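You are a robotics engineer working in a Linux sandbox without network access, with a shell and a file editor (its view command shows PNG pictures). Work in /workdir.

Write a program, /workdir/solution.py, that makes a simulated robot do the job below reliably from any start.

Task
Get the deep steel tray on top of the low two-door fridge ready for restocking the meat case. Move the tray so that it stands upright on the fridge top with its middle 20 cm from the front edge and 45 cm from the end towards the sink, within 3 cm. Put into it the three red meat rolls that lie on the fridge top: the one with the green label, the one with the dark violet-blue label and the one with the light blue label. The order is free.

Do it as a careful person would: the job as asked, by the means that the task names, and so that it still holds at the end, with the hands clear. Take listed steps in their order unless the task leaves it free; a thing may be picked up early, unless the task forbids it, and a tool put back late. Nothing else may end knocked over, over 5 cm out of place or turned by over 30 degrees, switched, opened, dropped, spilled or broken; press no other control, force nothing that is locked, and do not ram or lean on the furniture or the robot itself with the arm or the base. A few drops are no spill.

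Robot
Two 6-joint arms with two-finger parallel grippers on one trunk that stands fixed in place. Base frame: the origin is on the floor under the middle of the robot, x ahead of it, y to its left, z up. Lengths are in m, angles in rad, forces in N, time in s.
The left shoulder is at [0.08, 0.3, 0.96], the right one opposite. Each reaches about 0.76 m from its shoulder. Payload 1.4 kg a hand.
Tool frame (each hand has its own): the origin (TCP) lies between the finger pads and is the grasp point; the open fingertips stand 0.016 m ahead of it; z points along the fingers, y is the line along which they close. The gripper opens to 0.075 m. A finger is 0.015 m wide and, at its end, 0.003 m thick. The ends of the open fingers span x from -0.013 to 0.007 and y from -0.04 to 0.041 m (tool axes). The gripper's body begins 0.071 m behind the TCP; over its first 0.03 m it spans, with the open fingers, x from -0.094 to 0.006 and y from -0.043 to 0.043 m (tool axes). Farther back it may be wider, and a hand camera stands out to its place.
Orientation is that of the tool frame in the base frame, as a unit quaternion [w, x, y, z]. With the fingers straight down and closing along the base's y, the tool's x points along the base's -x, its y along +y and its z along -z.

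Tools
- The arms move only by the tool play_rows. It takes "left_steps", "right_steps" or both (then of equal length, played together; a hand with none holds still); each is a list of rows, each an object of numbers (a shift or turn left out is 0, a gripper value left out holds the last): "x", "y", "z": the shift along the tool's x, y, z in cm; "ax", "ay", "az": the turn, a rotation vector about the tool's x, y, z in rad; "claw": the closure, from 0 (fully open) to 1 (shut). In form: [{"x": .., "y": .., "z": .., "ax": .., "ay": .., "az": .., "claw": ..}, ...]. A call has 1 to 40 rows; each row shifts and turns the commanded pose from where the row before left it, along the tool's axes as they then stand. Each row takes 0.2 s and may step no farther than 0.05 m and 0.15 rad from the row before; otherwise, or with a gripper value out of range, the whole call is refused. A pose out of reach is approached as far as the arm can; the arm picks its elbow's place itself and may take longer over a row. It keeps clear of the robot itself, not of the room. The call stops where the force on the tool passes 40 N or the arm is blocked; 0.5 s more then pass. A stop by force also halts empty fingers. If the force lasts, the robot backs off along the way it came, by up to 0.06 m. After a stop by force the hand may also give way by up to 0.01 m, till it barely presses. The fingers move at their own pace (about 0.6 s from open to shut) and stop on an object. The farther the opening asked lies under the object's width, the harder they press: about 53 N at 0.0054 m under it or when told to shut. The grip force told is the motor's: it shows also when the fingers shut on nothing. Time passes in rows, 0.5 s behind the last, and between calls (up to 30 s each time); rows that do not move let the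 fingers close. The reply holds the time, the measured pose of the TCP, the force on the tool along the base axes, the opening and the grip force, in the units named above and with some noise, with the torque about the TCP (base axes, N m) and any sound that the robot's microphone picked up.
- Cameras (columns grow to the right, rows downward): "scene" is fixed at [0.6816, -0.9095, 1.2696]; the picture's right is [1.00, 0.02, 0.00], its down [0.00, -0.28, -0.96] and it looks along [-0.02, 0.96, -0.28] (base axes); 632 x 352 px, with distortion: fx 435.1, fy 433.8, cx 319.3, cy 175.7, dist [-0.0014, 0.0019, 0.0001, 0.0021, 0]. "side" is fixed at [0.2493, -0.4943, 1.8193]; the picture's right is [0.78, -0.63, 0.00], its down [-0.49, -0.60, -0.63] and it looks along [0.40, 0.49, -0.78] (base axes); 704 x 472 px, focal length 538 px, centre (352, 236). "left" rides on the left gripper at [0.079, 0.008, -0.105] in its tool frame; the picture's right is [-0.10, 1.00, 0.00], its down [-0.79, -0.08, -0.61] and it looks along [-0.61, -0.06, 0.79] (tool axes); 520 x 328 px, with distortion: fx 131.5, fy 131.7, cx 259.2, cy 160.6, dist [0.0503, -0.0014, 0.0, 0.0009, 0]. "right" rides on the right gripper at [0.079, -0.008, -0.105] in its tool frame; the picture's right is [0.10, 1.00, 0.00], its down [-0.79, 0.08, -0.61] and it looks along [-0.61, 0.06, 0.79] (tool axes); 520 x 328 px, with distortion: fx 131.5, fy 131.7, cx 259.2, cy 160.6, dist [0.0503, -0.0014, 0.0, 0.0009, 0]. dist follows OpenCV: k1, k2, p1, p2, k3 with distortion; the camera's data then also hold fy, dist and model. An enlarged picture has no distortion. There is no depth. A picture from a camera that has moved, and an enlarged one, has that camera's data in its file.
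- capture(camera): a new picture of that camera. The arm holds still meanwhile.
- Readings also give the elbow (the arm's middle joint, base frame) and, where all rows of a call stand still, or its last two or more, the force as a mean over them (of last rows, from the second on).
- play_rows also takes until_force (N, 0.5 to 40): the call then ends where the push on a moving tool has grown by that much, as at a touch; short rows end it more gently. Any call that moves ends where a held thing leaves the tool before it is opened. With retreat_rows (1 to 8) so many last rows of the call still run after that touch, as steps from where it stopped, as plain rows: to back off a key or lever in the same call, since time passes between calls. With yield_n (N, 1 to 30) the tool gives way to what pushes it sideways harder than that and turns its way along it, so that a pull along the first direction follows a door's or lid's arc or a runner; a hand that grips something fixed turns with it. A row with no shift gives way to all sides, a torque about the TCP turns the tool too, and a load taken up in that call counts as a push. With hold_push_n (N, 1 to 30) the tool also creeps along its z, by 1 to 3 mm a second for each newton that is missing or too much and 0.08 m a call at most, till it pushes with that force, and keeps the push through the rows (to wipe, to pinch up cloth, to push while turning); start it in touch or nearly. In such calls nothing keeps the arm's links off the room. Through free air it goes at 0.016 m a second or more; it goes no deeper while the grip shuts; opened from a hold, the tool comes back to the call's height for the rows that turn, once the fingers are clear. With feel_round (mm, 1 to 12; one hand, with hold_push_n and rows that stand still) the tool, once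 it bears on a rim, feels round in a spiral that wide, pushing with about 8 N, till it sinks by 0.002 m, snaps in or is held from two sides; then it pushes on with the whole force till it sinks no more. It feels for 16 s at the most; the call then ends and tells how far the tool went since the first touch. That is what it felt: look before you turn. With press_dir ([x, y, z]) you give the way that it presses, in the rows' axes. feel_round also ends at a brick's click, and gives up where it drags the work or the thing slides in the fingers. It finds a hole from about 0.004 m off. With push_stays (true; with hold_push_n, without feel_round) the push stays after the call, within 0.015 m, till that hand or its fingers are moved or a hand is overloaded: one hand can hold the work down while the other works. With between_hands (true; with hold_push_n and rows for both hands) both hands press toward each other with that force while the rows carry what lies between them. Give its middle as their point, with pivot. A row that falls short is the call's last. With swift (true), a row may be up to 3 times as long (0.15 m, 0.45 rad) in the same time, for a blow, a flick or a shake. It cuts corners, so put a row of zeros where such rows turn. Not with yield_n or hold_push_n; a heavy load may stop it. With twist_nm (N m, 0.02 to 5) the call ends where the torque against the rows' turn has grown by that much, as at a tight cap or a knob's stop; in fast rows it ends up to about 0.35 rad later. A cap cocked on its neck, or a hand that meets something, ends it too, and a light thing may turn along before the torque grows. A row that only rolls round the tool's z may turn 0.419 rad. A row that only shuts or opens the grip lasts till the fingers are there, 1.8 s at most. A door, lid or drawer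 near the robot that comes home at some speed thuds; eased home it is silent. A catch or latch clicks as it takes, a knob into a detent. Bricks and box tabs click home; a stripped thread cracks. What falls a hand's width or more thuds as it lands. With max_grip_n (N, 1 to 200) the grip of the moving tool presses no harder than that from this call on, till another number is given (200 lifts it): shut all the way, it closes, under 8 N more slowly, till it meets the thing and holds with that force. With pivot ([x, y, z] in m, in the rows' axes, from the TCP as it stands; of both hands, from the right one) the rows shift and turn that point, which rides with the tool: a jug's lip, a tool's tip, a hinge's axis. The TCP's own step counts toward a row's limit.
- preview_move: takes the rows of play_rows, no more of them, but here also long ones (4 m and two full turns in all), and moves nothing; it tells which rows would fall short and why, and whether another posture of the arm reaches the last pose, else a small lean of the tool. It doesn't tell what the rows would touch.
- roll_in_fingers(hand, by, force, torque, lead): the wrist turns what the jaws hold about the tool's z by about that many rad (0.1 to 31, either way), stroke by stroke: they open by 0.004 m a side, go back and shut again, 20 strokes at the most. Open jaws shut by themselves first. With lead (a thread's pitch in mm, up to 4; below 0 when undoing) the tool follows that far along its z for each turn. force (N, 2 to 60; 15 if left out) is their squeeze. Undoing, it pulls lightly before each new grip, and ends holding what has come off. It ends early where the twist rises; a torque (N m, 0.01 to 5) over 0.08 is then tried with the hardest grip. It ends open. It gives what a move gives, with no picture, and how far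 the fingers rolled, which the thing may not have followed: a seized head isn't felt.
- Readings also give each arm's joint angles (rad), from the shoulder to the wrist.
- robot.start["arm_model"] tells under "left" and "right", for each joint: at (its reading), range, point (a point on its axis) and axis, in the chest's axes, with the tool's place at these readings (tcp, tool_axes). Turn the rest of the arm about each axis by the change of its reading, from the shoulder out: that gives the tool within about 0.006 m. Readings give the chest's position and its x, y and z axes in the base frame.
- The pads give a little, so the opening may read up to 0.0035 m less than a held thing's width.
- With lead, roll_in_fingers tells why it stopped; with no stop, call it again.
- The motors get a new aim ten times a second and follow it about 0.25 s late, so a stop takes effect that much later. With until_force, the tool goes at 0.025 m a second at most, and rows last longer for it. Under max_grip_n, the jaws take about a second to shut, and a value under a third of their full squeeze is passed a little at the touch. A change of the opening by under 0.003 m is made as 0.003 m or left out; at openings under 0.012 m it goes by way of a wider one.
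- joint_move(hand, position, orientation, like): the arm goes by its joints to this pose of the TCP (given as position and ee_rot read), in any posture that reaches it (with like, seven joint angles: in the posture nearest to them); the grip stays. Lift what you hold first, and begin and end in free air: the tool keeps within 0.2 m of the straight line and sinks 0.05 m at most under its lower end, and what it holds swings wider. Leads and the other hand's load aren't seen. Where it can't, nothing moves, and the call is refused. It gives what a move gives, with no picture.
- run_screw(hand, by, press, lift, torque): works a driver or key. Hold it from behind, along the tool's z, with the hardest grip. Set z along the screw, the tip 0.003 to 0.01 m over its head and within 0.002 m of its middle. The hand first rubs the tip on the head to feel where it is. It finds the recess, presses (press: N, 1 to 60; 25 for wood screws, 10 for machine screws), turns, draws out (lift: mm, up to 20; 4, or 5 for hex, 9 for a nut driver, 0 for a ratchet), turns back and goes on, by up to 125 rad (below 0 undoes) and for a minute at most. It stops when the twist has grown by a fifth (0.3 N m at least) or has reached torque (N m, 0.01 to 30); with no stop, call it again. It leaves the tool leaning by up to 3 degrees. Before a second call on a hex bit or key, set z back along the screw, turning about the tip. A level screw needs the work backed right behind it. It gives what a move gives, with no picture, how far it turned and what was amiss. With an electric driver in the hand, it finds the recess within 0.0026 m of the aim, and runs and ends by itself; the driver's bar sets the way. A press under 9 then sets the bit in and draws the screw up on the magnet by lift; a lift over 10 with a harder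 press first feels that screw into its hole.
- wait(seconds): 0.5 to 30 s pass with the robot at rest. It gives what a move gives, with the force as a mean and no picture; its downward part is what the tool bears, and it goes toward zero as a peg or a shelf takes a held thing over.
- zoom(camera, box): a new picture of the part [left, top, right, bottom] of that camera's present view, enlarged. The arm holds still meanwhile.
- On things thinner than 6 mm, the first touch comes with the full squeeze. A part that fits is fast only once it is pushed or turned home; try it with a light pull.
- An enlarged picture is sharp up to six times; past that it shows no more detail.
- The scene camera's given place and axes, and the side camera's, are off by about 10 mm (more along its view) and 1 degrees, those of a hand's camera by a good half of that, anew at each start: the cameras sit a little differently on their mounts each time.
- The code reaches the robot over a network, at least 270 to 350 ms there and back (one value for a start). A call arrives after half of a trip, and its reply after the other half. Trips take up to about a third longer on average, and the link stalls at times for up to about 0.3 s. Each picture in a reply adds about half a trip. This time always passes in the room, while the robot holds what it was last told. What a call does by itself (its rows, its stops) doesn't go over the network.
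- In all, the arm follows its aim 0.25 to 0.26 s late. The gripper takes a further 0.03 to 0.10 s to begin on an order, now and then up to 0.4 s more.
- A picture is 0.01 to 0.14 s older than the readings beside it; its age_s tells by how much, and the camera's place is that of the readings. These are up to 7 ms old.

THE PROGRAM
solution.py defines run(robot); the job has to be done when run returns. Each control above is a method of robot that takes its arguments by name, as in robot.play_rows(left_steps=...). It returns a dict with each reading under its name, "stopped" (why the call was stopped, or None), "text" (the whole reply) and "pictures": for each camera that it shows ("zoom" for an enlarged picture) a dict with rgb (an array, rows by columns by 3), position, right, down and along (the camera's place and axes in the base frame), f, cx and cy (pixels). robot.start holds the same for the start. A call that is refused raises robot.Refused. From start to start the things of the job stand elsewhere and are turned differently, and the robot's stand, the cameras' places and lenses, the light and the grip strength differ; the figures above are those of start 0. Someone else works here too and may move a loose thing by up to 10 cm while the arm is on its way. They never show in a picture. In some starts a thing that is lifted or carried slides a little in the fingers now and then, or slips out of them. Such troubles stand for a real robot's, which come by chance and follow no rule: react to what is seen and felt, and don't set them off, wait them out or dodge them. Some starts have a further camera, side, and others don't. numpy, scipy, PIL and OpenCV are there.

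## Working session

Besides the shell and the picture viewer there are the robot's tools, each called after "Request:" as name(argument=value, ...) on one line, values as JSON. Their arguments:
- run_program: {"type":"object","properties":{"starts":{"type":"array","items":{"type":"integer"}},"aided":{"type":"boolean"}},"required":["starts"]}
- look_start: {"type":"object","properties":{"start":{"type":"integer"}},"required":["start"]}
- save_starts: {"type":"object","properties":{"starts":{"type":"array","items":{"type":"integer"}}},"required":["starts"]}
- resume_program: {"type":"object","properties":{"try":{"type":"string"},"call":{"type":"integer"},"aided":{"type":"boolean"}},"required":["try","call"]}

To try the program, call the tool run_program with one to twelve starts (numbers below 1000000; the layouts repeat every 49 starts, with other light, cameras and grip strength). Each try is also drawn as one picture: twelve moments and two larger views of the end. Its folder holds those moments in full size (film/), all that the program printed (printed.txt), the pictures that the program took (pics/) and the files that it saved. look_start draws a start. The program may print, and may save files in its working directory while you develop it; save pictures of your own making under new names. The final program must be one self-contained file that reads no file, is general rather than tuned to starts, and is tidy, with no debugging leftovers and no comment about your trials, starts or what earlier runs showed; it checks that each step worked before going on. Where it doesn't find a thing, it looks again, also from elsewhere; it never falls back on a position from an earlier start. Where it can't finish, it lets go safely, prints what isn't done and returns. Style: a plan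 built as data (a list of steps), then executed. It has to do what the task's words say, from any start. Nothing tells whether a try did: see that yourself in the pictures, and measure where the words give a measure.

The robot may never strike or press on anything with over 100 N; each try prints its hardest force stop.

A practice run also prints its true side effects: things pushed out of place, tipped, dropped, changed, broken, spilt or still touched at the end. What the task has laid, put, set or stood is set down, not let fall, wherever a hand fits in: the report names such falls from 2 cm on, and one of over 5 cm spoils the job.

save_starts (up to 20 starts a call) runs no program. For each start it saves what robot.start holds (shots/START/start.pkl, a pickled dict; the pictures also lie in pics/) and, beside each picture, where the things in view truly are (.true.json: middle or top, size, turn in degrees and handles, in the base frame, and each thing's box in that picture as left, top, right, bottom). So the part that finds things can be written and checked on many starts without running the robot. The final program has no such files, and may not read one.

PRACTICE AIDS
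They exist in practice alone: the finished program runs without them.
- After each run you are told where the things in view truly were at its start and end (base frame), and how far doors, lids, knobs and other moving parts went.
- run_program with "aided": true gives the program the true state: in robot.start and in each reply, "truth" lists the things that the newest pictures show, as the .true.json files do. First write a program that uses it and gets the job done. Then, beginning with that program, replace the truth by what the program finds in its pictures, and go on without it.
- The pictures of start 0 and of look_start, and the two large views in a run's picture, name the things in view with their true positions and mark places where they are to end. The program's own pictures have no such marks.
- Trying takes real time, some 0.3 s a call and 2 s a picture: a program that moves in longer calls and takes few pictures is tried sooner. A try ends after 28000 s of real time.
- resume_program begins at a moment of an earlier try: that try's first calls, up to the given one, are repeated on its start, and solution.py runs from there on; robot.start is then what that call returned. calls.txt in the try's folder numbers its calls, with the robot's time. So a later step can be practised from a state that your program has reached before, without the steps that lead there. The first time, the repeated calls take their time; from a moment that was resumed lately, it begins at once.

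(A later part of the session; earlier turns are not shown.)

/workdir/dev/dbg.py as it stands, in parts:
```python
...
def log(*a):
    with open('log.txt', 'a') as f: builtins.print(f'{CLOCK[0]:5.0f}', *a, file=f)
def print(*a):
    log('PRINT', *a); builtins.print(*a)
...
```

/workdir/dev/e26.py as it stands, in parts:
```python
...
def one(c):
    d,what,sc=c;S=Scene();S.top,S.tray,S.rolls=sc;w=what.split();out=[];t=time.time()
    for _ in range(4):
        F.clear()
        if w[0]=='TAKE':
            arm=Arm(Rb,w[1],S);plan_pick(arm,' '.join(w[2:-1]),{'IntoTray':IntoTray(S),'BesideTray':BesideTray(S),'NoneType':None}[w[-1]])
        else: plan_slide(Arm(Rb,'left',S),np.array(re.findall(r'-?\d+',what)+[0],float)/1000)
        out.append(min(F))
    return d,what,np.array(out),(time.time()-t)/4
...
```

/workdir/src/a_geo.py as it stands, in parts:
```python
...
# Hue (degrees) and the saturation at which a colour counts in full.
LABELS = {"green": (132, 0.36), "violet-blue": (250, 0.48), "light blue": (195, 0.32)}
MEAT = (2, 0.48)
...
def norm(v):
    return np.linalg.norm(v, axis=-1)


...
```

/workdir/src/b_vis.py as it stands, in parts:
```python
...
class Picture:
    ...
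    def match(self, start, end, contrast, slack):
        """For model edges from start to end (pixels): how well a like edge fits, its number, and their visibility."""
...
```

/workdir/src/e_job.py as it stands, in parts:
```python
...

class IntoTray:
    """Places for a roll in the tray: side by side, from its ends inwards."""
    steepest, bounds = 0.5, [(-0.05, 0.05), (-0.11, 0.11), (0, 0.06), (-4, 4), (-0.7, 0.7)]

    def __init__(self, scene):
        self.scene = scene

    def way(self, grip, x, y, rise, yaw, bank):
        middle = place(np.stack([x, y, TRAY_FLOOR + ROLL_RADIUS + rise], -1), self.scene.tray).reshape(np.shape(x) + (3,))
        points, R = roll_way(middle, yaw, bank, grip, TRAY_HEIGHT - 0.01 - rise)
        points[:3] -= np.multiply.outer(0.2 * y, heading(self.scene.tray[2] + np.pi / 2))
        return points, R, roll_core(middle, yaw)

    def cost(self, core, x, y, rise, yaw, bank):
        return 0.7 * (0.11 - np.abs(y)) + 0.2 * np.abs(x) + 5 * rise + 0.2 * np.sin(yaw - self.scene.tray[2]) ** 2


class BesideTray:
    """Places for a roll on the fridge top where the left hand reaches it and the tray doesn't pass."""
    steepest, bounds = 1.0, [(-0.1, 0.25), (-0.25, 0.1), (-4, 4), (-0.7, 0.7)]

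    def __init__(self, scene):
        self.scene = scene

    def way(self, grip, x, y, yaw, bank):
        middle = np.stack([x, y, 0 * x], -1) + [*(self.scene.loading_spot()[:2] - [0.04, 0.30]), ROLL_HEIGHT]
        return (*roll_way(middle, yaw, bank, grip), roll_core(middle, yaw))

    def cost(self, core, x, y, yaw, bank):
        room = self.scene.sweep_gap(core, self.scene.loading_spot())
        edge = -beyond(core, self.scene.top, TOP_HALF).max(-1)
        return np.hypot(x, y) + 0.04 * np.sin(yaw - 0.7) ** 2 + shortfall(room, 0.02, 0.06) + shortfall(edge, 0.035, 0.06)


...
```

Request:
run_program(starts=[106,107,108,110,113,114,115,116], aided=true)

```text
start 106: the program ran to its end; ended at 578 s after 261 calls; force stops 0; side effects: none; picture: runs/024_start106/film.png
truly, at the start (base frame, m): steel pan middle [0.662, 0.256, 0.92], turned -90.0 degrees; bench fridge top top [0.648, 0.08, 0.87], turned -90.0 degrees; one-pound lean beef roll middle [0.526, -0.304, 0.901], turned -129.0 degrees; one-pound ground sirloin roll middle [0.447, -0.098, 0.901], turned 72.0 degrees; one-pound ground round roll middle [0.819, -0.218, 0.901], turned -118.0 degrees
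truly, at the end (base frame, m): steel pan middle [0.5, 0.088, 0.92], turned -90.0 degrees; bench fridge top top [0.648, 0.08, 0.87], turned -90.0 degrees; one-pound lean beef roll middle [0.498, -0.014, 0.905], turned 180.0 degrees; one-pound ground sirloin roll middle [0.499, 0.174, 0.905], turned -178.0 degrees; one-pound ground round roll middle [0.496, 0.064, 0.905], turned 178.0 degrees
truly, parts that move: lid release turns from 0 (shut) to 14 (open) degrees: -0 at the start, -0 to -0 on the way, -0 at the end; left bench fridge door turns from 0 (shut) to 105 (open) degrees: 0 at the start, 0 to 0 on the way, 0 at the end; right bench fridge door turns from 0 (shut) to 105 (open) degrees: 0 at the start, 0 to 0 on the way, 0 at the end
The tray is at its place with the three rolls in it.

start 107: the program ran to its end; ended at 547 s after 251 calls; force stops 0; side effects: none; picture: runs/024_start107/film.png
truly, at the start (base frame, m): steel pan middle [0.561, 0.207, 0.92], turned -90.0 degrees; bench fridge top top [0.648, 0.08, 0.87], turned -90.0 degrees; one-pound lean beef roll middle [0.531, -0.268, 0.901], turned 3.0 degrees; one-pound ground sirloin roll middle [0.409, -0.056, 0.901], turned 52.0 degrees; one-pound ground round roll middle [0.778, -0.258, 0.901], turned -4.0 degrees
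truly, at the end (base frame, m): steel pan middle [0.495, 0.085, 0.92], turned -91.0 degrees; bench fridge top top [0.648, 0.08, 0.87], turned -90.0 degrees; one-pound lean beef roll middle [0.491, -0.017, 0.905], turned 7.0 degrees; one-pound ground sirloin roll middle [0.495, 0.174, 0.905], turned 177.0 degrees; one-pound ground round roll middle [0.497, 0.062, 0.905], turned 3.0 degrees
truly, parts that move: lid release turns from 0 (shut) to 14 (open) degrees: -0 at the start, -0 to -0 on the way, -0 at the end; left bench fridge door turns from 0 (shut) to 105 (open) degrees: 0 at the start, 0 to 0 on the way, 0 at the end; right bench fridge door turns from 0 (shut) to 105 (open) degrees: 0 at the start, 0 to 0 on the way, 0 at the end
The tray is at its place with the three rolls in it.

start 108: the program ran to its end; ended at 550 s after 261 calls; force stops 0; side effects: none; picture: runs/024_start108/film.png
truly, at the start (base frame, m): steel pan middle [0.571, 0.325, 0.92], turned -90.0 degrees; bench fridge top top [0.748, 0.13, 0.87], turned -90.0 degrees; one-pound lean beef roll middle [0.612, -0.256, 0.901], turned 52.0 degrees; one-pound ground sirloin roll middle [0.488, -0.051, 0.901], turned 143.0 degrees; one-pound ground round roll middle [0.801, -0.236, 0.901], turned -38.0 degrees; left bench fridge door middle [0.42, 0.353, 0.546], turned to 0.0 degrees (shut 0.0, open 105.0); right bench fridge door middle [0.42, -0.093, 0.546], turned to 0.0 degrees (shut 0.0, open 105.0)
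truly, at the end (base frame, m): steel pan middle [0.603, 0.135, 0.92], turned -85.0 degrees; bench fridge top top [0.748, 0.13, 0.87], turned -90.0 degrees; one-pound lean beef roll middle [0.593, 0.036, 0.905], turned 19.0 degrees; one-pound ground sirloin roll middle [0.589, 0.22, 0.905], turned -175.0 degrees; one-pound ground round roll middle [0.596, 0.106, 0.905], turned 22.0 degrees
truly, parts that move: left bench fridge door turns from 0 (shut) to 105 (open) degrees: 0 at the start, 0 to 0 on the way, 0 at the end; right bench fridge door turns from 0 (shut) to 105 (open) degrees: 0 at the start, 0 to 0 on the way, 0 at the end; lid release turns from 0 (shut) to 14 (open) degrees: -0 at the start, -0 to -0 on the way, -0 at the end
The tray is at its place with the three rolls in it.

start 110: the program ran to its end; ended at 534 s after 241 calls; force stops 0; side effects: none; picture: runs/024_start110/film.png
truly, at the start (base frame, m): steel pan middle [0.664, 0.235, 0.92], turned -90.0 degrees; bench fridge top top [0.648, 0.13, 0.87], turned -90.0 degrees; one-pound lean beef roll middle [0.542, -0.242, 0.901], turned 82.0 degrees; one-pound ground sirloin roll middle [0.387, -0.234, 0.901], turned 168.0 degrees; one-pound ground round roll middle [0.783, -0.219, 0.901], turned 16.0 degrees; log card middle [0.5, 0.76, 0.88], turned -86.0 degrees; right bench fridge door middle [0.32, -0.093, 0.546], turned to 0.0 degrees (shut 0.0, open 105.0)
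truly, at the end (base frame, m): steel pan middle [0.495, 0.134, 0.92], turned -89.0 degrees; bench fridge top top [0.648, 0.13, 0.87], turned -90.0 degrees; one-pound lean beef roll middle [0.49, 0.211, 0.905], turned 1.0 degrees; one-pound ground sirloin roll middle [0.494, 0.033, 0.905], turned 179.0 degrees; one-pound ground round roll middle [0.496, 0.119, 0.905], turned 1.0 degrees
truly, parts that move: right bench fridge door turns from 0 (shut) to 105 (open) degrees: 0 at the start, 0 to 0 on the way, 0 at the end; left bench fridge door turns from 0 (shut) to 105 (open) degrees: 0 at the start, 0 to 0 on the way, 0 at the end
While putting the light blue roll into the tray: something is in the right hand's way
The tray is at its place with the three rolls in it.

start 113: the program ran to its end; ended at 601 s after 275 calls; force stops 0; side effects: none; picture: runs/024_start113/film.png
truly, at the start (base frame, m): steel pan middle [0.648, 0.294, 0.92], turned -90.0 degrees; bench fridge top top [0.698, 0.13, 0.87], turned -90.0 degrees; one-pound lean beef roll middle [0.561, -0.26, 0.901], turned 145.0 degrees; one-pound ground sirloin roll middle [0.514, -0.047, 0.901], turned -140.0 degrees; one-pound ground round roll middle [0.765, -0.192, 0.901], turned -77.0 degrees; left bench fridge door middle [0.37, 0.353, 0.546], turned to 0.0 degrees (shut 0.0, open 105.0); right bench fridge door middle [0.37, -0.093, 0.546], turned to 0.0 degrees (shut 0.0, open 105.0)
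truly, at the end (base frame, m): steel pan middle [0.546, 0.136, 0.92], turned -92.0 degrees; bench fridge top top [0.698, 0.13, 0.87], turned -90.0 degrees; one-pound lean beef roll middle [0.547, 0.03, 0.905], turned -178.0 degrees; one-pound ground sirloin roll middle [0.54, 0.216, 0.905], turned 170.0 degrees; one-pound ground round roll middle [0.54, 0.104, 0.905], turned 3.0 degrees
truly, parts that move: left bench fridge door turns from 0 (shut) to 105 (open) degrees: 0 at the start, 0 to 0 on the way, 0 at the end; right bench fridge door turns from 0 (shut) to 105 (open) degrees: 0 at the start, 0 to 0 on the way, 0 at the end
The tray is at its place with the three rolls in it.

start 114: the program ran to its end; ended at 587 s after 266 calls; force stops 0; side effects: none; picture: runs/024_start114/film.png
truly, at the start (base frame, m): steel pan middle [0.658, 0.23, 0.92], turned -90.0 degrees; bench fridge top top [0.648, 0.13, 0.87], turned -90.0 degrees; one-pound lean beef roll middle [0.6, -0.211, 0.901], turned 97.0 degrees; one-pound ground sirloin roll middle [0.397, -0.089, 0.901], turned -121.0 degrees; one-pound ground round roll middle [0.762, -0.064, 0.901], turned -70.0 degrees; log card middle [0.5, 0.76, 0.88], turned -86.0 degrees; right bench fridge door middle [0.32, -0.093, 0.546], turned to 0.0 degrees (shut 0.0, open 105.0)
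truly, at the end (base frame, m): steel pan middle [0.498, 0.136, 0.92], turned -88.0 degrees; bench fridge top top [0.648, 0.13, 0.87], turned -90.0 degrees; one-pound lean beef roll middle [0.501, 0.034, 0.905], turned 0.0 degrees; one-pound ground sirloin roll middle [0.493, 0.228, 0.905], turned 0.0 degrees; one-pound ground round roll middle [0.496, 0.123, 0.905], turned -178.0 degrees
truly, parts that move: right bench fridge door turns from 0 (shut) to 105 (open) degrees: 0 at the start, 0 to 0 on the way, 0 at the end; left bench fridge door turns from 0 (shut) to 105 (open) degrees: 0 at the start, 0 to 0 on the way, 0 at the end
The tray is at its place with the three rolls in it.

start 115: the program ran to its end; ended at 446 s after 202 calls; force stops 0; side effects: none; picture: runs/024_start115/film.png
truly, at the start (base frame, m): steel pan middle [0.647, 0.197, 0.92], turned -90.0 degrees; bench fridge top top [0.698, 0.13, 0.87], turned -90.0 degrees; one-pound lean beef roll middle [0.476, -0.132, 0.901], turned 103.0 degrees; one-pound ground sirloin roll middle [0.373, -0.117, 0.901], turned -89.0 degrees; one-pound ground round roll middle [0.723, -0.218, 0.901], turned 137.0 degrees; left bench fridge door middle [0.37, 0.353, 0.546], turned to 0.0 degrees (shut 0.0, open 105.0); right bench fridge door middle [0.37, -0.093, 0.546], turned to 0.0 degrees (shut 0.0, open 105.0)
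truly, at the end (base frame, m): steel pan middle [0.549, 0.137, 0.92], turned -89.0 degrees; bench fridge top top [0.698, 0.13, 0.87], turned -90.0 degrees; one-pound lean beef roll middle [0.553, 0.227, 0.905], turned 179.0 degrees; one-pound ground sirloin roll middle [0.549, 0.041, 0.905], turned 3.0 degrees; one-pound ground round roll middle [0.544, 0.118, 0.905], turned -179.0 degrees
truly, parts that move: left bench fridge door turns from 0 (shut) to 105 (open) degrees: 0 at the start, 0 to 0 on the way, 0 at the end; right bench fridge door turns from 0 (shut) to 105 (open) degrees: 0 at the start, 0 to 0 on the way, 0 at the end
The tray is at its place with the three rolls in it.

start 116: the program ran to its end; ended at 517 s after 232 calls; force stops 0; side effects: none; picture: runs/024_start116/film.png
truly, at the start (base frame, m): steel pan middle [0.65, 0.229, 0.92], turned -90.0 degrees; bench fridge top top [0.698, 0.08, 0.87], turned -90.0 degrees; one-pound lean beef roll middle [0.585, -0.298, 0.901], turned -103.0 degrees; one-pound ground sirloin roll middle [0.559, -0.114, 0.901], turned 162.0 degrees; one-pound ground round roll middle [0.774, -0.239, 0.901], turned -149.0 degrees; left bench fridge door middle [0.37, 0.303, 0.546], turned to 0.0 degrees (shut 0.0, open 105.0); right bench fridge door middle [0.37, -0.143, 0.546], turned to 0.0 degrees (shut 0.0, open 105.0)
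truly, at the end (base frame, m): steel pan middle [0.55, 0.087, 0.92], turned -88.0 degrees; bench fridge top top [0.698, 0.08, 0.87], turned -90.0 degrees; one-pound lean beef roll middle [0.553, -0.012, 0.905], turned -175.0 degrees; one-pound ground sirloin roll middle [0.546, 0.178, 0.905], turned -177.0 degrees; one-pound ground round roll middle [0.555, 0.067, 0.905], turned 2.0 degrees
truly, parts that move: left bench fridge door turns from 0 (shut) to 105 (open) degrees: 0 at the start, 0 to 0 on the way, 0 at the end; right bench fridge door turns from 0 (shut) to 105 (open) degrees: 0 at the start, 0 to 0 on the way, 0 at the end; lid release turns from 0 (shut) to 14 (open) degrees: -0 at the start, -0 to -0 on the way, -0 at the end
The tray is at its place with the three rolls in it.
```

```bash
cd /workdir && for d in runs/024_*; do echo -n "$d "; grep -E "TAKE|STROKE|MOVE" $d/log.txt | cut -c7-60 | sed -E 's/TAKE //; s/MOVE TRAY.*/T/; s/violet-blue/v/; s/light blue/l/; s/green/g/; s/left/L/; s/right/R/;s/IntoTray/in/;s/BesideTray/by/;s/NoneType/drag/' | tr '\n' ','; tail -1 $d/log.txt; done; grep -B4 -A8 "PRINT While" runs/024_start110/log.txt | sed -E 's/ tray\[.* l\[/ l[/' | cut -c1-170; echo; echo moved or slid; cat runs/02[1-4]*/log.txt | grep -E "  load" | awk '{print}' | grep -E "arm \[ *-?[0-9]+ +-?[0-9]+ +-(1[2-9]|[2-9][0-9])\]" | head; python3 - <<'EOF'
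import glob,pickle,numpy as np,re
for d in sorted(glob.glob('/workdir/runs/02[1-4]_*')):
    L=open(d+'/log.txt').read().split('\n');last={}
    for l in L:
        m=re.match(r' *(\d+) +(SURVEY|roll|tray) ',l)
        if not m: continue
        for n,x,y in re.findall(r' (tray|g|v|l)\[ *(-?\d+) +(-?\d+)\]',l):
            p=np.array([x,y],float)
            if m.group(2)!='SURVEY' and n in last and np.linalg.norm(p-last[n])>25 and prev=='SURVEY': print(d[-14:],m.group(1),n,p-last[n])
            last[n]=p
        prev=m.group(2)
EOF
```

```text
runs/024_start106 T,L v in,R g by,L g in,STROKE? l,R l drag,R l by,L l in,T,  576 cpu 106
runs/024_start107 T,T,L v in,R g by,L g in,R l by,L l in,T,  545 cpu 94
runs/024_start108 T,L v in,R g by,L g in,R l drag,R l by,L l in,T,  548 cpu 100
runs/024_start110 T,L v in,R g by,L g in,R l by,R l by,L l in,T,  532 cpu 92
runs/024_start113 T,L v in,R g by,L g in,STROKE? l,R l drag,R l by,L l in,T,  599 cpu 115
runs/024_start114 T,L v in,R g by,L g in,STROKE? l,STROKE? l,R l by,L l in,T,  585 cpu 110
runs/024_start115 T,L v in,L g in,R l by,L l in,T,  444 cpu 76
runs/024_start116 T,L v in,R g by,L g in,R l by,L l in,T,  515 cpu 84
  327 SURVEY d13 #25  l[ 767 -212]17,s12,q0.46e[2 1 0]1
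  327 TAKE right light blue BesideTray
  347   roll d14 #26  l[ 774 -215]17,s0,q0.54e[ 9 -1  0]1 arm [ 2  1 -3] [0 0 1]
  355   down right [0.983, 0.007, -0.001, 12.872, -0.448, 0.0, -0.0, 0.787, -0.005] miss [ 4 -8  9] 2 cmd [ -9  18 -26]
  355 PRINT While putting the light blue roll into the tray: something is in the right hand's way
  368 SURVEY d15 #28  l[ 764 -210]14,s11,q0.46e[3 1 0]1
  368 TAKE right light blue BesideTray
  387   roll d16 #29  l[ 768 -215]14,s0,q0.42e[ 7 -5  0]1 arm [-4 -2 -3] [0 0 2]
  391   roll d17 #30  l[ 769 -211]-168,s0,q0.53e[8 0 0]-1 arm [-2  2 -1] [0 0 0]
  399   down right [1.0, 0.007, 0.004, 12.833, -0.599, 0.0, 0.0, 0.8, -0.047] miss [ 4 -5  9] 1 cmd [ -6   9 -27]
  402   grip right 0.0621 45.0
  416   down right [-0.0, 0.0, 0.8, -0.047] miss [ 5  5 16] 4 cmd [ 8 10 15]
  419   touch 921 916 cmd -24 [-1.3, -1.6, 4.9]

moved or slid
ns/021_start41 113 tray [ 88. -31.]
s/022_start100 106 tray [-16. -71.]
s/022_start102 114 tray [-52. -50.]
s/022_start103 116 tray [ 41. -65.]
s/023_start107 335 l [-148.    7.]
s/023_start108 114 tray [ 35. -48.]
s/023_start108 358 l [-128.  136.]
s/023_start108 407 l [-134.   86.]
s/023_start108 497 l [-158.  107.]
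s/023_start109 121 tray [-76.  43.]
s/023_start110 331 l [-156.  -41.]
s/023_start110 368 l [-127.  -32.]
s/023_start110 404 l [-200.  -73.]
s/024_start113 111 tray [-24. -53.]
s/024_start114 107 tray [89. 26.]
```

```bash
cd /workdir && cat mk.sh && sh mk.sh && wc -l solution.py && python3 -c "import ast;ast.parse(open('solution.py').read())" && grep -n -i -E "open\(|imwrite|pickle|truth|debug|dbg|start [0-9]|trial|earlier run" solution.py; ls
```

```text
cd /workdir; cat src/a_geo.py src/b_vis.py src/c_scene.py src/d_arm.py src/e_job.py $1 > solution.py; python3 -m py_compile solution.py && wc -l solution.py
1328 solution.py
1328 solution.py
445:                trial = state[which] + nudges
447:                    start, end = map(picture.pixels, view.ends(model, trial[:, :3], trial[:, 3:]))
462:def best_adjusted(views, models, trials, spreads):
463:    """Adjust from each trial's poses and errors, and keep the result that explains the edges best."""
465:    for poses, errors in trials:
531:        votes, trials = 0, []
540:            trials.append(([pose], [view.error for view in views]))
541:        pose = best_adjusted(views, [TOP_EDGES], trials, [(0.05, 0.05, 0.01)])[0]
551:            trials = [([self.top, pose], errors) for start in starts for pose in around(start, [0.008, 0.012, 0.03], count)]
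552:            return best_adjusted(views, [TOP_EDGES, TRAY_EDGES], trials, [(1e-4, 1e-4, 1e-4), (0.05, 0.05, 0.3)])[1]
__pycache__
dev
mk.sh
mont.py
pics
runs
shots
solution.py
src
src_013
src_016
src_019
src_023
start0
summ.py
```

```bash
cd /workdir && sed -n 1,420p solution.py
```

```text
"""Sets the steel tray at its place on the fridge top and lays the three meat rolls into it."""
from collections import Counter, namedtuple
from collections.abc import Callable
from contextlib import suppress
from dataclasses import dataclass
from functools import partial

import cv2
import numpy as np
from scipy.ndimage import map_coordinates
from scipy.optimize import differential_evolution, least_squares
from scipy.spatial.transform import Rotation

# The fridge top and the things on it (m). Flat things have a pose (x, y, yaw), rolls (x, y, z, yaw, pitch, spin).
TOP_HEIGHT, TOP_HALF = 0.87, np.array([0.35, 0.45])
GOAL = np.array([0.20, 0.45]) - TOP_HALF
TRAY_HALF, TRAY_HEIGHT, TRAY_CORNER, FLANGE, TRAY_FLOOR = np.array([0.1325, 0.1625]), 0.10, 0.03, 0.014, 0.004
ROLL_RADIUS, ROLL_HALF = 0.0312, 0.049
ROLL_HEIGHT, ROLL_CORE = TOP_HEIGHT + ROLL_RADIUS, np.array([[-0.06], [0.0], [0.06]])
FULL_OPENING = 0.075

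# Hue (degrees) and the saturation at which a colour counts in full.
LABELS = {"green": (132, 0.36), "violet-blue": (250, 0.48), "light blue": (195, 0.32)}
MEAT = (2, 0.48)

UP = np.array([0.0, 0.0, 1.0])
RANDOM = np.random.default_rng(0)


class Trouble(Exception):
    """Something went otherwise than planned; the step has to begin anew."""


# ---------------------------------------------------------------- geometry

def norm(v):
    return np.linalg.norm(v, axis=-1)


def unit(v):
    return v / norm(v)[..., None]


def dot(a, b):
    return (a * b).sum(-1)


def wrap(a, period=2 * np.pi):
    return (a + period / 2) % period - period / 2


def heading(a):
    a = np.asarray(a, float)
    return np.stack([np.cos(a), np.sin(a), np.zeros_like(a)], -1)


def bearing(v):
    return np.arctan2(v[..., 1], v[..., 0])


def turn(axis, angle=1.0):
    v = np.asarray(axis, float) * np.asarray(angle, float)[..., None]
    return Rotation.from_rotvec(v.reshape(-1, 3)).as_matrix().reshape(v.shape + (3,))


def rotation_vector(R):
    return Rotation.from_matrix(R).as_rotvec()


def flip(R):
    return np.swapaxes(R, -1, -2)


def apply(R, v):
    return (R @ np.asarray(v, float)[..., None])[..., 0]


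def place(points, pose):
    """Points of a flat thing in the base frame."""
    pose = np.asarray(pose)[..., None, :]
    c, s = np.cos(pose[..., 2]), np.sin(pose[..., 2])
    x, y, z = np.moveaxis(points, -1, 0)
    return np.stack([pose[..., 0] + c * x - s * y, pose[..., 1] + s * x + c * y, TOP_HEIGHT + z + 0 * c], -1)


def local(points, pose):
    """Base-frame points in the frame of a flat thing."""
    return (np.asarray(points) - [pose[0], pose[1], TOP_HEIGHT]) @ turn(UP, pose[2])


def beyond(points, pose, half):
    """How far points lie outside a flat thing's rectangle, seen from above (below zero: inside)."""
    over = np.abs(local(points, pose)[..., :2]) - half
    return norm(np.maximum(over, 0)) + np.minimum(over.max(-1), 0)


def roll_axes(pose):
    """Axes of a roll: x along it, z through its label."""
    return turn(UP, pose[..., 3]) @ turn([0, 1, 0], pose[..., 4]) @ turn([1, 0, 0], pose[..., 5])


def roll_core(middle, yaw):
    """Points along the axis of a level roll."""
    return middle[..., None, :] + ROLL_CORE * heading(yaw)[..., None, :]


def search(cost, first, step, rounds=14, count=200, keep=20):
    """Minimise a vectorised cost by evolving the best of the first samples. Returns the best and its cost."""
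    pool, costs = first[:0], np.zeros(0)
    for k in range(rounds):
        pool = np.vstack([pool, first])
        costs = np.concatenate([costs, *map(cost, np.array_split(first, len(first) // 500 + 1))])
        best = np.argsort(costs)[:keep]
        pool, costs = pool[best], costs[best]
        a, b, c = pool[RANDOM.integers(len(pool), size=(3, count))]
        noise = RANDOM.normal(size=a.shape) * step * 0.1 ** (k / rounds + RANDOM.random((count, 1)))
        first = a + RANDOM.random((count, 1)) * 0.8 * (b - c) + noise
    return pool[0], costs[0]


def around(middle, spread, count):
    return np.vstack([middle, middle + RANDOM.normal(size=(count - 1, len(middle))) * spread])


class Kinematics:
    """Closed-form kinematics of one arm. Angles: yaw, three pitches, wrist swing, wrist roll."""

    def __init__(self, model, chest):
        used = [i for i, (lo, hi) in enumerate(model["range"]) if hi > lo]
        point = np.array(model["point"])[used] + chest
        axis = np.array(model["axis"])[used]
        tcp, R = np.array(model["tcp"]) + chest, np.array(model["tool_axes"]).T
        along = np.linalg.lstsq(np.stack([axis[4], -axis[5]], 1), point[5] - point[4], rcond=None)[0]
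        wrist = point[4] + along[0] * axis[4]
        self.base = np.array([point[0][0], point[0][1], point[1][2]])
        self.lead = norm(point[1] - self.base)
        self.links = norm(np.array([point[2] - point[1], point[3] - point[2], wrist - point[3]]))
        self.tool = R.T @ (tcp - wrist)
        self.low, self.high = np.full(6, -9.0), np.full(6, 9.0)
        self.bias = np.zeros(9)    # true minus read joint angles, and a shift of the whole arm
        now = self.inverse(tcp, R)[0]
        side = heading(now[0] + np.pi / 2)
        sign = np.sign(dot(axis, np.array([UP, side, side, side, np.cross(wrist - point[3], side), R[:, 2]])))
        ends = now[:, None] + sign[:, None] * (np.array(model["range"])[used] - np.array(model["at"])[used, None])
        self.low, self.high = ends.min(1), ends.max(1)
        self.low[2] = max(self.low[2], 0.0)

    def inverse(self, p, R):
        """Joint angles for tool poses, the spare reach (m) and the spare joint travel (rad)."""
        w = p - apply(R, self.tool) - self.base - self.bias[6:]
        yaw = bearing(w)
        out, side, z = heading(yaw), heading(yaw + np.pi / 2), R[..., 2]
        swing = np.arcsin(np.clip(dot(z, side), -1, 1))
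        pitch = np.arctan2(dot(z, out), z[..., 2]) % (2 * np.pi)
        normal = np.cos(pitch)[..., None] * out - np.sin(pitch)[..., None] * UP
        roll = np.arctan2(-dot(R[..., 1], normal), dot(R[..., 0], normal))
        a, b, c = self.links
        r = dot(w, out) - self.lead - c * np.sin(pitch)
        h = w[..., 2] - c * np.cos(pitch)
        d = np.hypot(r, h)
        elbow = np.arccos(np.clip((d * d - a * a - b * b) / (2 * a * b), -1, 1))
        shoulder = np.arctan2(r, h) - np.arctan2(b * np.sin(elbow), a + b * np.cos(elbow))
        q = np.stack([yaw, shoulder, elbow, pitch - shoulder - elbow, swing, roll], -1) - self.bias[:6]
        travel = np.minimum(q - self.low, self.high - q)
        travel[..., 2] = self.high[2] - q[..., 2]
        return q, a + b - d, travel.min(-1)

    def forward(self, q):
        """Tool position, tool axes and the places of elbow, wrist hinge and wrist centre."""
        q = q + self.bias[:6]
        out, side = heading(q[..., 0]), heading(q[..., 0] + np.pi / 2)
        at, joints = self.base + self.bias[6:] + self.lead * out, []
        for k, length in enumerate(self.links):
            pitch = q[..., 1:k + 2].sum(-1)[..., None]
            link = np.sin(pitch) * out + np.cos(pitch) * UP
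            at = at + length * link
            joints.append(at)
        normal = np.cross(side, link)
        z = np.cos(q[..., 4:5]) * link + np.sin(q[..., 4:5]) * side
        x = np.cos(q[..., 5:6]) * normal + np.sin(q[..., 5:6]) * np.cross(z, normal)
        R = np.stack([x, np.cross(z, x), z], -1)
        return at + apply(R, self.tool), R, np.stack(joints, -2)


# ---------------------------------------------------------------- seeing

def edge_samples(corners, spacing, contrast):
    """Rows of point, tangent and contrast (+1: brighter to the left, -1: darker, 0: either) along a polyline."""
    rows = []
    for a, b in zip(corners[:-1], corners[1:]):
        count = max(1, round(norm(b - a) / spacing))
        rows += [[*(a + (k + 0.5) / count * (b - a)), *unit(b - a), contrast] for k in range(count)]
    return np.array(rows)


def outline(half, corner, height, spacing, contrast):
    """Edge samples anticlockwise round a rectangle with rounded corners."""
    corners = []
    for k, signs in enumerate([(1, 1), (-1, 1), (-1, -1), (1, -1)]):
        centre = np.r_[(half - corner) * signs, height]
        corners += [centre + corner * heading((k + part) * np.pi / 2) for part in ((0.25, 0.75) if corner else (0,))]
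    return edge_samples(np.array(corners + corners[:1]), spacing, contrast)


def finger_edges():
    """The open fingers' outline as the hand camera sees it, in the tool frame."""
    outer = np.array([(0.006, 0.0392, 0.011), (0.006, 0.0513, -0.03), (0.006, 0.0639, -0.06)])
    inner = np.array([(-0.04, 0.0375, -0.035), (-0.005, 0.0375, 0.016)])
    return np.vstack([edge_samples(line * [1, side, 1], 0.005, side) for line in (outer, inner) for side in (1, -1)])


def hand_hulls(opening):
    """Convex parts of the hand that cover its camera's picture, in the tool frame."""
    finger = np.array([(0.007, 0, 0.016), (-0.011, 0, 0.016), (0.007, 0.027, -0.058), (0.007, 0.032, -0.07),
                       (-0.04, 0, -0.035), (-0.04, 0.027, -0.075), (-0.09, 0, -0.065)]) + [0, opening / 2, 0]
    return [finger, finger * [1, -1, 1], np.array([(0.003, y, z) for y in (0.04, -0.04) for z in (-0.062, -0.12)])]


Skin = namedtuple("Skin", "points normals areas kinds")
RED, LABEL, WHITE, BLACK, STREAKED, PLAIN = range(6)


def roll_skin(spacing):
    """Samples of a roll's surface with the kind of colour that its wrapper has there."""
    arc, angle = np.meshgrid(np.arange(-0.092 + spacing / 2, 0.092, spacing), np.arange(0, 2 * np.pi, spacing / ROLL_RADIUS))
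    arc, angle = (arc + (angle / spacing * ROLL_RADIUS % 2 - 0.5) * spacing / 2).ravel(), wrap(angle).ravel()
    bend = np.sign(arc) * np.maximum(np.abs(arc) - ROLL_HALF, 0) / ROLL_RADIUS
    normals = np.stack([np.sin(bend), np.cos(bend) * np.sin(angle), np.cos(bend) * np.cos(angle)], 1)
    points = ROLL_RADIUS * normals + np.clip(arc, -ROLL_HALF, ROLL_HALF)[:, None] * [1, 0, 0]
    angle, from_band = np.degrees(angle), np.abs(arc + 0.0085)
    on_label, on_logo = (np.abs(angle + 6) < 82) & (from_band < 0.041), (arc < -0.028) & (np.abs(angle + 11) < 31)
    regions = [(np.abs(arc) > 0.081, BLACK), ((np.abs(angle) > 128) & (from_band < 0.044), PLAIN), (np.abs(angle) > 124, BLACK),
               (np.abs(arc) > 0.07, STREAKED), (np.abs(angle) > 101, WHITE), (~on_label, RED), (from_band > 0.0325, WHITE),
               (on_logo, PLAIN)]
    kinds = np.select(*zip(*regions), LABEL)
    return Skin(*(np.float32(a) for a in (points, normals, np.cos(bend) * spacing ** 2)), kinds)


TOP_EDGES = np.vstack([outline(TOP_HALF - [0.004, 0.001], 0, 0, 0.03, 1),
                       edge_samples(np.array([(-TOP_HALF[0], y, -0.037) for y in (0.44, -0.44)]), 0.04, 0)])
TRAY_EDGES = np.vstack([outline(TRAY_HALF + 0.002, TRAY_CORNER, TRAY_HEIGHT, 0.02, 0),
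                        outline(TRAY_HALF + 0.001 - FLANGE, TRAY_CORNER - FLANGE, TRAY_HEIGHT, 0.02, -1)])
COARSE_SKIN, FINE_SKIN = roll_skin(0.0115), roll_skin(0.0049)
DIRECTIONS = 24


class Picture:
    """One picture with its lens, its edges sorted by direction and its colour maps."""

    def __init__(self, data):
        self.rgb = np.asarray(data["rgb"])
        self.size = self.rgb.shape[1::-1]
        self.focal = np.float32([data["f"], data.get("fy", data["f"])])
        self.centre = np.float32([data["cx"], data["cy"]])
        self.dist = np.float32(np.zeros(5) if data.get("dist") is None else data["dist"])
        self.clear = np.ones(self.rgb.shape[:2], np.uint8)
        self.edge_tables, self.colour_maps = None, {}

    def pixels(self, seen):
        """Pixels of points in the camera's frame; those behind it land outside the picture."""
        depth = np.maximum(seen[..., 2], 1e-3)
        x, y = seen[..., 0] / depth, seen[..., 1] / depth
        r2 = np.minimum(x * x + y * y, 9.0)
        k1, k2, p1, p2, _ = self.dist
        gain = 1 + r2 * (k1 + k2 * r2) + 2 * (p1 * y + p2 * x)
        return np.stack([x * gain + p2 * r2, y * gain + p1 * r2], -1) * self.focal + self.centre

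    def rays(self, pixels):
        """Unit rays in the camera's frame."""
        rays = np.concatenate([(pixels - self.centre) / self.focal, np.ones_like(pixels[..., :1])], -1)
        for _ in range(12):
            rays[..., :2] += 0.7 * (pixels - self.pixels(rays)) / self.focal
        return unit(rays)

    def index(self, pixels):
        """Rows, columns, and whether the pixels are in the picture and not covered."""
        col, row = pixels[..., 0], pixels[..., 1]
        inside = (col > 1) & (row > 1) & (col < self.size[0] - 2) & (row < self.size[1] - 2)
        row, col = (np.where(inside, a + 0.5, 0).astype(np.int32) for a in (row, col))
        return row, col, inside & (self.clear[row, col] > 0)

    def cover(self, seen):
        """Leave out what lies behind a convex body, given by points in the camera's frame."""
        hull = cv2.convexHull(np.int32(np.clip(self.pixels(seen), -3000, 3000)))
        cv2.fillConvexPoly(self.clear, hull, 0)
        cv2.polylines(self.clear, [hull], True, 0, int(self.focal[0] * 0.03) + 1)

    def edges(self):
        """Edge points, their weights, and for each direction and pixel the distance to and the number of the nearest one."""
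        if self.edge_tables is None:
            grey = cv2.GaussianBlur(self.rgb.astype(np.float32).mean(2), (0, 0), 1.0)
            gx, gy = cv2.Sobel(grey, cv2.CV_32F, 1, 0) / 8, cv2.Sobel(grey, cv2.CV_32F, 0, 1) / 8
            strength = np.hypot(gx, gy)
            well_lit = (grey >= np.percentile(grey, 30)) & (grey <= max(240, np.median(grey)))
            floor = max(0.8, 2.5 * np.percentile(strength[well_lit], 35))
            thin = cv2.Canny(np.int16(gx * 50), np.int16(gy * 50), floor * 50, floor * 100, L2gradient=True)
            row, col = np.nonzero(thin * self.clear)
            way = unit(np.stack([gx[row, col], gy[row, col]], 1))
            a, b, c = (map_coordinates(strength, [row, col] + k * way.T[::-1], order=1, mode="nearest") for k in (-1, 0, 1))
            points = np.stack([col, row], 1) + way * np.clip((a - c) / np.minimum(2 * (a - 2 * b + c), -1e-3), -0.7, 0.7)[:, None]
            distance = np.full((DIRECTIONS, *grey.shape), 99.0, np.float32)
            nearest = np.zeros(distance.shape, np.int32)
            for k in range(DIRECTIONS):
                chosen = np.flatnonzero(np.abs(wrap(bearing(way) - k * 2 * np.pi / DIRECTIONS)) < 0.3)
                if len(chosen):
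                    free = np.ones(grey.shape, np.uint8)
                    free[row[chosen], col[chosen]] = 0
                    distance[k], label = cv2.distanceTransformWithLabels(free, cv2.DIST_L2, 5, labelType=cv2.DIST_LABEL_PIXEL)
                    nearest[k] = chosen[label - 1]
            self.edge_tables = points, np.minimum(b / (4 * floor), 1) ** 0.7, distance, nearest
        return self.edge_tables

    def match(self, start, end, contrast, slack):
        """For model edges from start to end (pixels): how well a like edge fits, its number, and their visibility."""
        _, weights, distance, nearest = self.edges()
        row, col, visible = self.index(start)
        k = np.round((bearing(end - start) - np.pi / 2) * DIRECTIONS / (2 * np.pi)).astype(np.int32)
        left, right = (k % DIRECTIONS, row, col), ((k + DIRECTIONS // 2) % DIRECTIONS, row, col)
        a, b = np.where(contrast >= 0, distance[left], 99), np.where(contrast <= 0, distance[right], 99)
        number = np.where(a <= b, nearest[left], nearest[right])
        reach = slack ** 2 * (0.7 + 0.06 * dot(end - start, end - start))
        return visible * weights[number] / (1 + np.minimum(a, b) ** 2 / reach), number, visible

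    def colours(self, label):
        """For each kind of colour on the roll with this label: how much each pixel speaks for it (-1.5 to 1)."""
        if label not in self.colour_maps:
            rgb = cv2.GaussianBlur(self.rgb.astype(np.float32), (0, 0), 0.6) + 1
            level = rgb.max(2)
            plain = (level > 50) & (level < 245) & (rgb.min(2) > 0.65 * level)
            if plain.any():
                rgb /= np.median((rgb / rgb.mean(2, keepdims=True))[plain], 0)
            hue, saturation, value = cv2.split(cv2.cvtColor(rgb, cv2.COLOR_RGB2HSV))
            saturation *= value / (value + 15)
            shares = {name: np.clip((saturation / full - 0.4) / 0.6, 0, 1) * np.clip((32 - np.abs(wrap(hue - middle, 360))) / 12, 0, 1)
                      for name, (middle, full) in dict(LABELS, red=MEAT).items()}
            red, own, coloured = shares["red"], shares[label], sum(shares.values())
            value, grey = value / np.percentile(value, 60), np.maximum(1 - coloured, 0)
            dark, bright = np.clip(2.2 - 5 * value, 0, 1) * grey, np.clip(3 * value - 2.4, 0, 1) * grey
            maps = {RED: 2.5 * red - 1 - 0.5 * coloured + 0.5 * dark,
                    LABEL: 2.3 * own - 0.4 - 0.9 * coloured + 0.3 * bright,
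                    WHITE: 0.6 * bright - 0.2 - 0.3 * coloured - 0.5 * dark,
                    BLACK: 1.2 * dark - 0.4 - 0.4 * coloured,
                    STREAKED: 1.2 * (red + dark) - 0.4 - 0.4 * (coloured - red),
                    PLAIN: -0.5 * coloured}
            self.colour_maps[label] = np.stack([cv2.GaussianBlur(maps[kind], (0, 0), 0.8) for kind in sorted(maps)])
        return self.colour_maps[label]


class View:
    """Pictures from one place of one camera, and the error of that place (shift, turn about a pivot)."""

    def __init__(self, pictures, position, axes, pivot, spread):
        self.pictures, self.position, self.axes, self.pivot = pictures, position, axes, pivot
        self.spread = np.repeat(spread, 3) if len(spread) == 2 else np.array(spread)
        self.error = np.zeros(6)

    def camera(self, error=None):
        """The camera's corrected position and axes (rows)."""
        error = self.error if error is None else error
        R = turn(error[..., 3:])
        return self.pivot + error[..., :3] + apply(R, self.position - self.pivot), self.axes @ flip(R)

    def seen(self, points, error=None):
        position, axes = self.camera(error)
        return (points - position[..., None, :]) @ flip(axes)

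    def cover(self, points):
        for picture in self.pictures:
            picture.cover(self.seen(points))

    def ends(self, model, pose, error=None):
        """Both ends of each model edge sample in the camera's frame."""
        return [self.seen(place(model[:, :3] + d * model[:, 3:6], pose), error) for d in (0.0, 0.005)]

    def support(self, model, pose, error=None, slack=1.5):
        """How many samples of the model lie on edges, and how many are in sight, summed over the pictures."""
        found = total = 0
        ends = self.ends(model, pose, error)
        for picture in self.pictures:
            fit, _, visible = picture.match(*map(picture.pixels, ends), model[:, 6], slack)
            found = found + fit.sum(-1)
            total = total + visible.sum(-1)
        return np.array([found, total])

    def register(self, models, poses, count=4500):
        """Find the error of this view from things whose poses are known. Returns the share of their edges that fit."""
        def support(error, slack):
            return sum(self.support(model, pose, error, slack) for model, pose in zip(models, poses))

        def cost(error, slack):
            return 0.5 * norm(error / self.spread) ** 2 - support(error, slack)[0]

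        first = self.spread * RANDOM.uniform(-1, 1, (count, 6)) * np.repeat([1.2, 2.5], 3)
        starts = [self.error]
        starts += [search(partial(cost, slack=4.0), part, self.spread, rounds=8, count=120)[0] for part in np.array_split(first, 3)]
        step = np.minimum(self.spread, np.repeat([0.008, 0.045], 3)) / 3
        self.error = search(partial(cost, slack=1.5), np.vstack([around(start, step, 100) for start in starts]), step, count=120)[0]
        found, total = support(self.error, 1.5)
        return found / max(total, sum(map(len, models)) / 3)

    def likeness(self, label, poses, skin, tray):
        """The solid angle in which rolls at these poses look as they should, and the solid angle in sight."""
        position, axes = self.camera()
        A, offset = roll_axes(poses), poses[:, :3] - position
        seen = skin.points @ np.float32(flip(axes @ A)) + np.float32(offset @ axes.T)[:, None]
        facing = np.float32(-apply(flip(A), offset)) @ skin.normals.T - dot(skin.points, skin.normals)
        angles = np.maximum(facing, 0) * skin.areas / np.maximum(dot(seen, seen), 0.1 ** 2) ** 1.5
        eye, rays = np.float32(local(position, tray)), seen @ np.float32(axes @ turn(UP, tray[2]))
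        rim = np.minimum((TRAY_HEIGHT - eye[2]) / np.minimum(rays[..., 2], -1e-3), 1)
        inside = [(np.abs(eye[0] + t * rays[..., 0]) < TRAY_HALF[0] - 0.01) & (np.abs(eye[1] + t * rays[..., 1]) < TRAY_HALF[1] - 0.01)
                  for t in (1, rim)]
        angles = angles * (inside[0] == inside[1])    # what lies behind a wall of the tray is hidden
        found = total = 0
        for picture in self.pictures:
            row, col, visible = picture.index(picture.pixels(seen))
            found = found + (angles * visible * picture.colours(label)[skin.kinds, row, col]).sum(-1)
            total = total + (angles * visible).sum(-1)
        return np.array([found, total])

    def spots(self, label, height, count):
```

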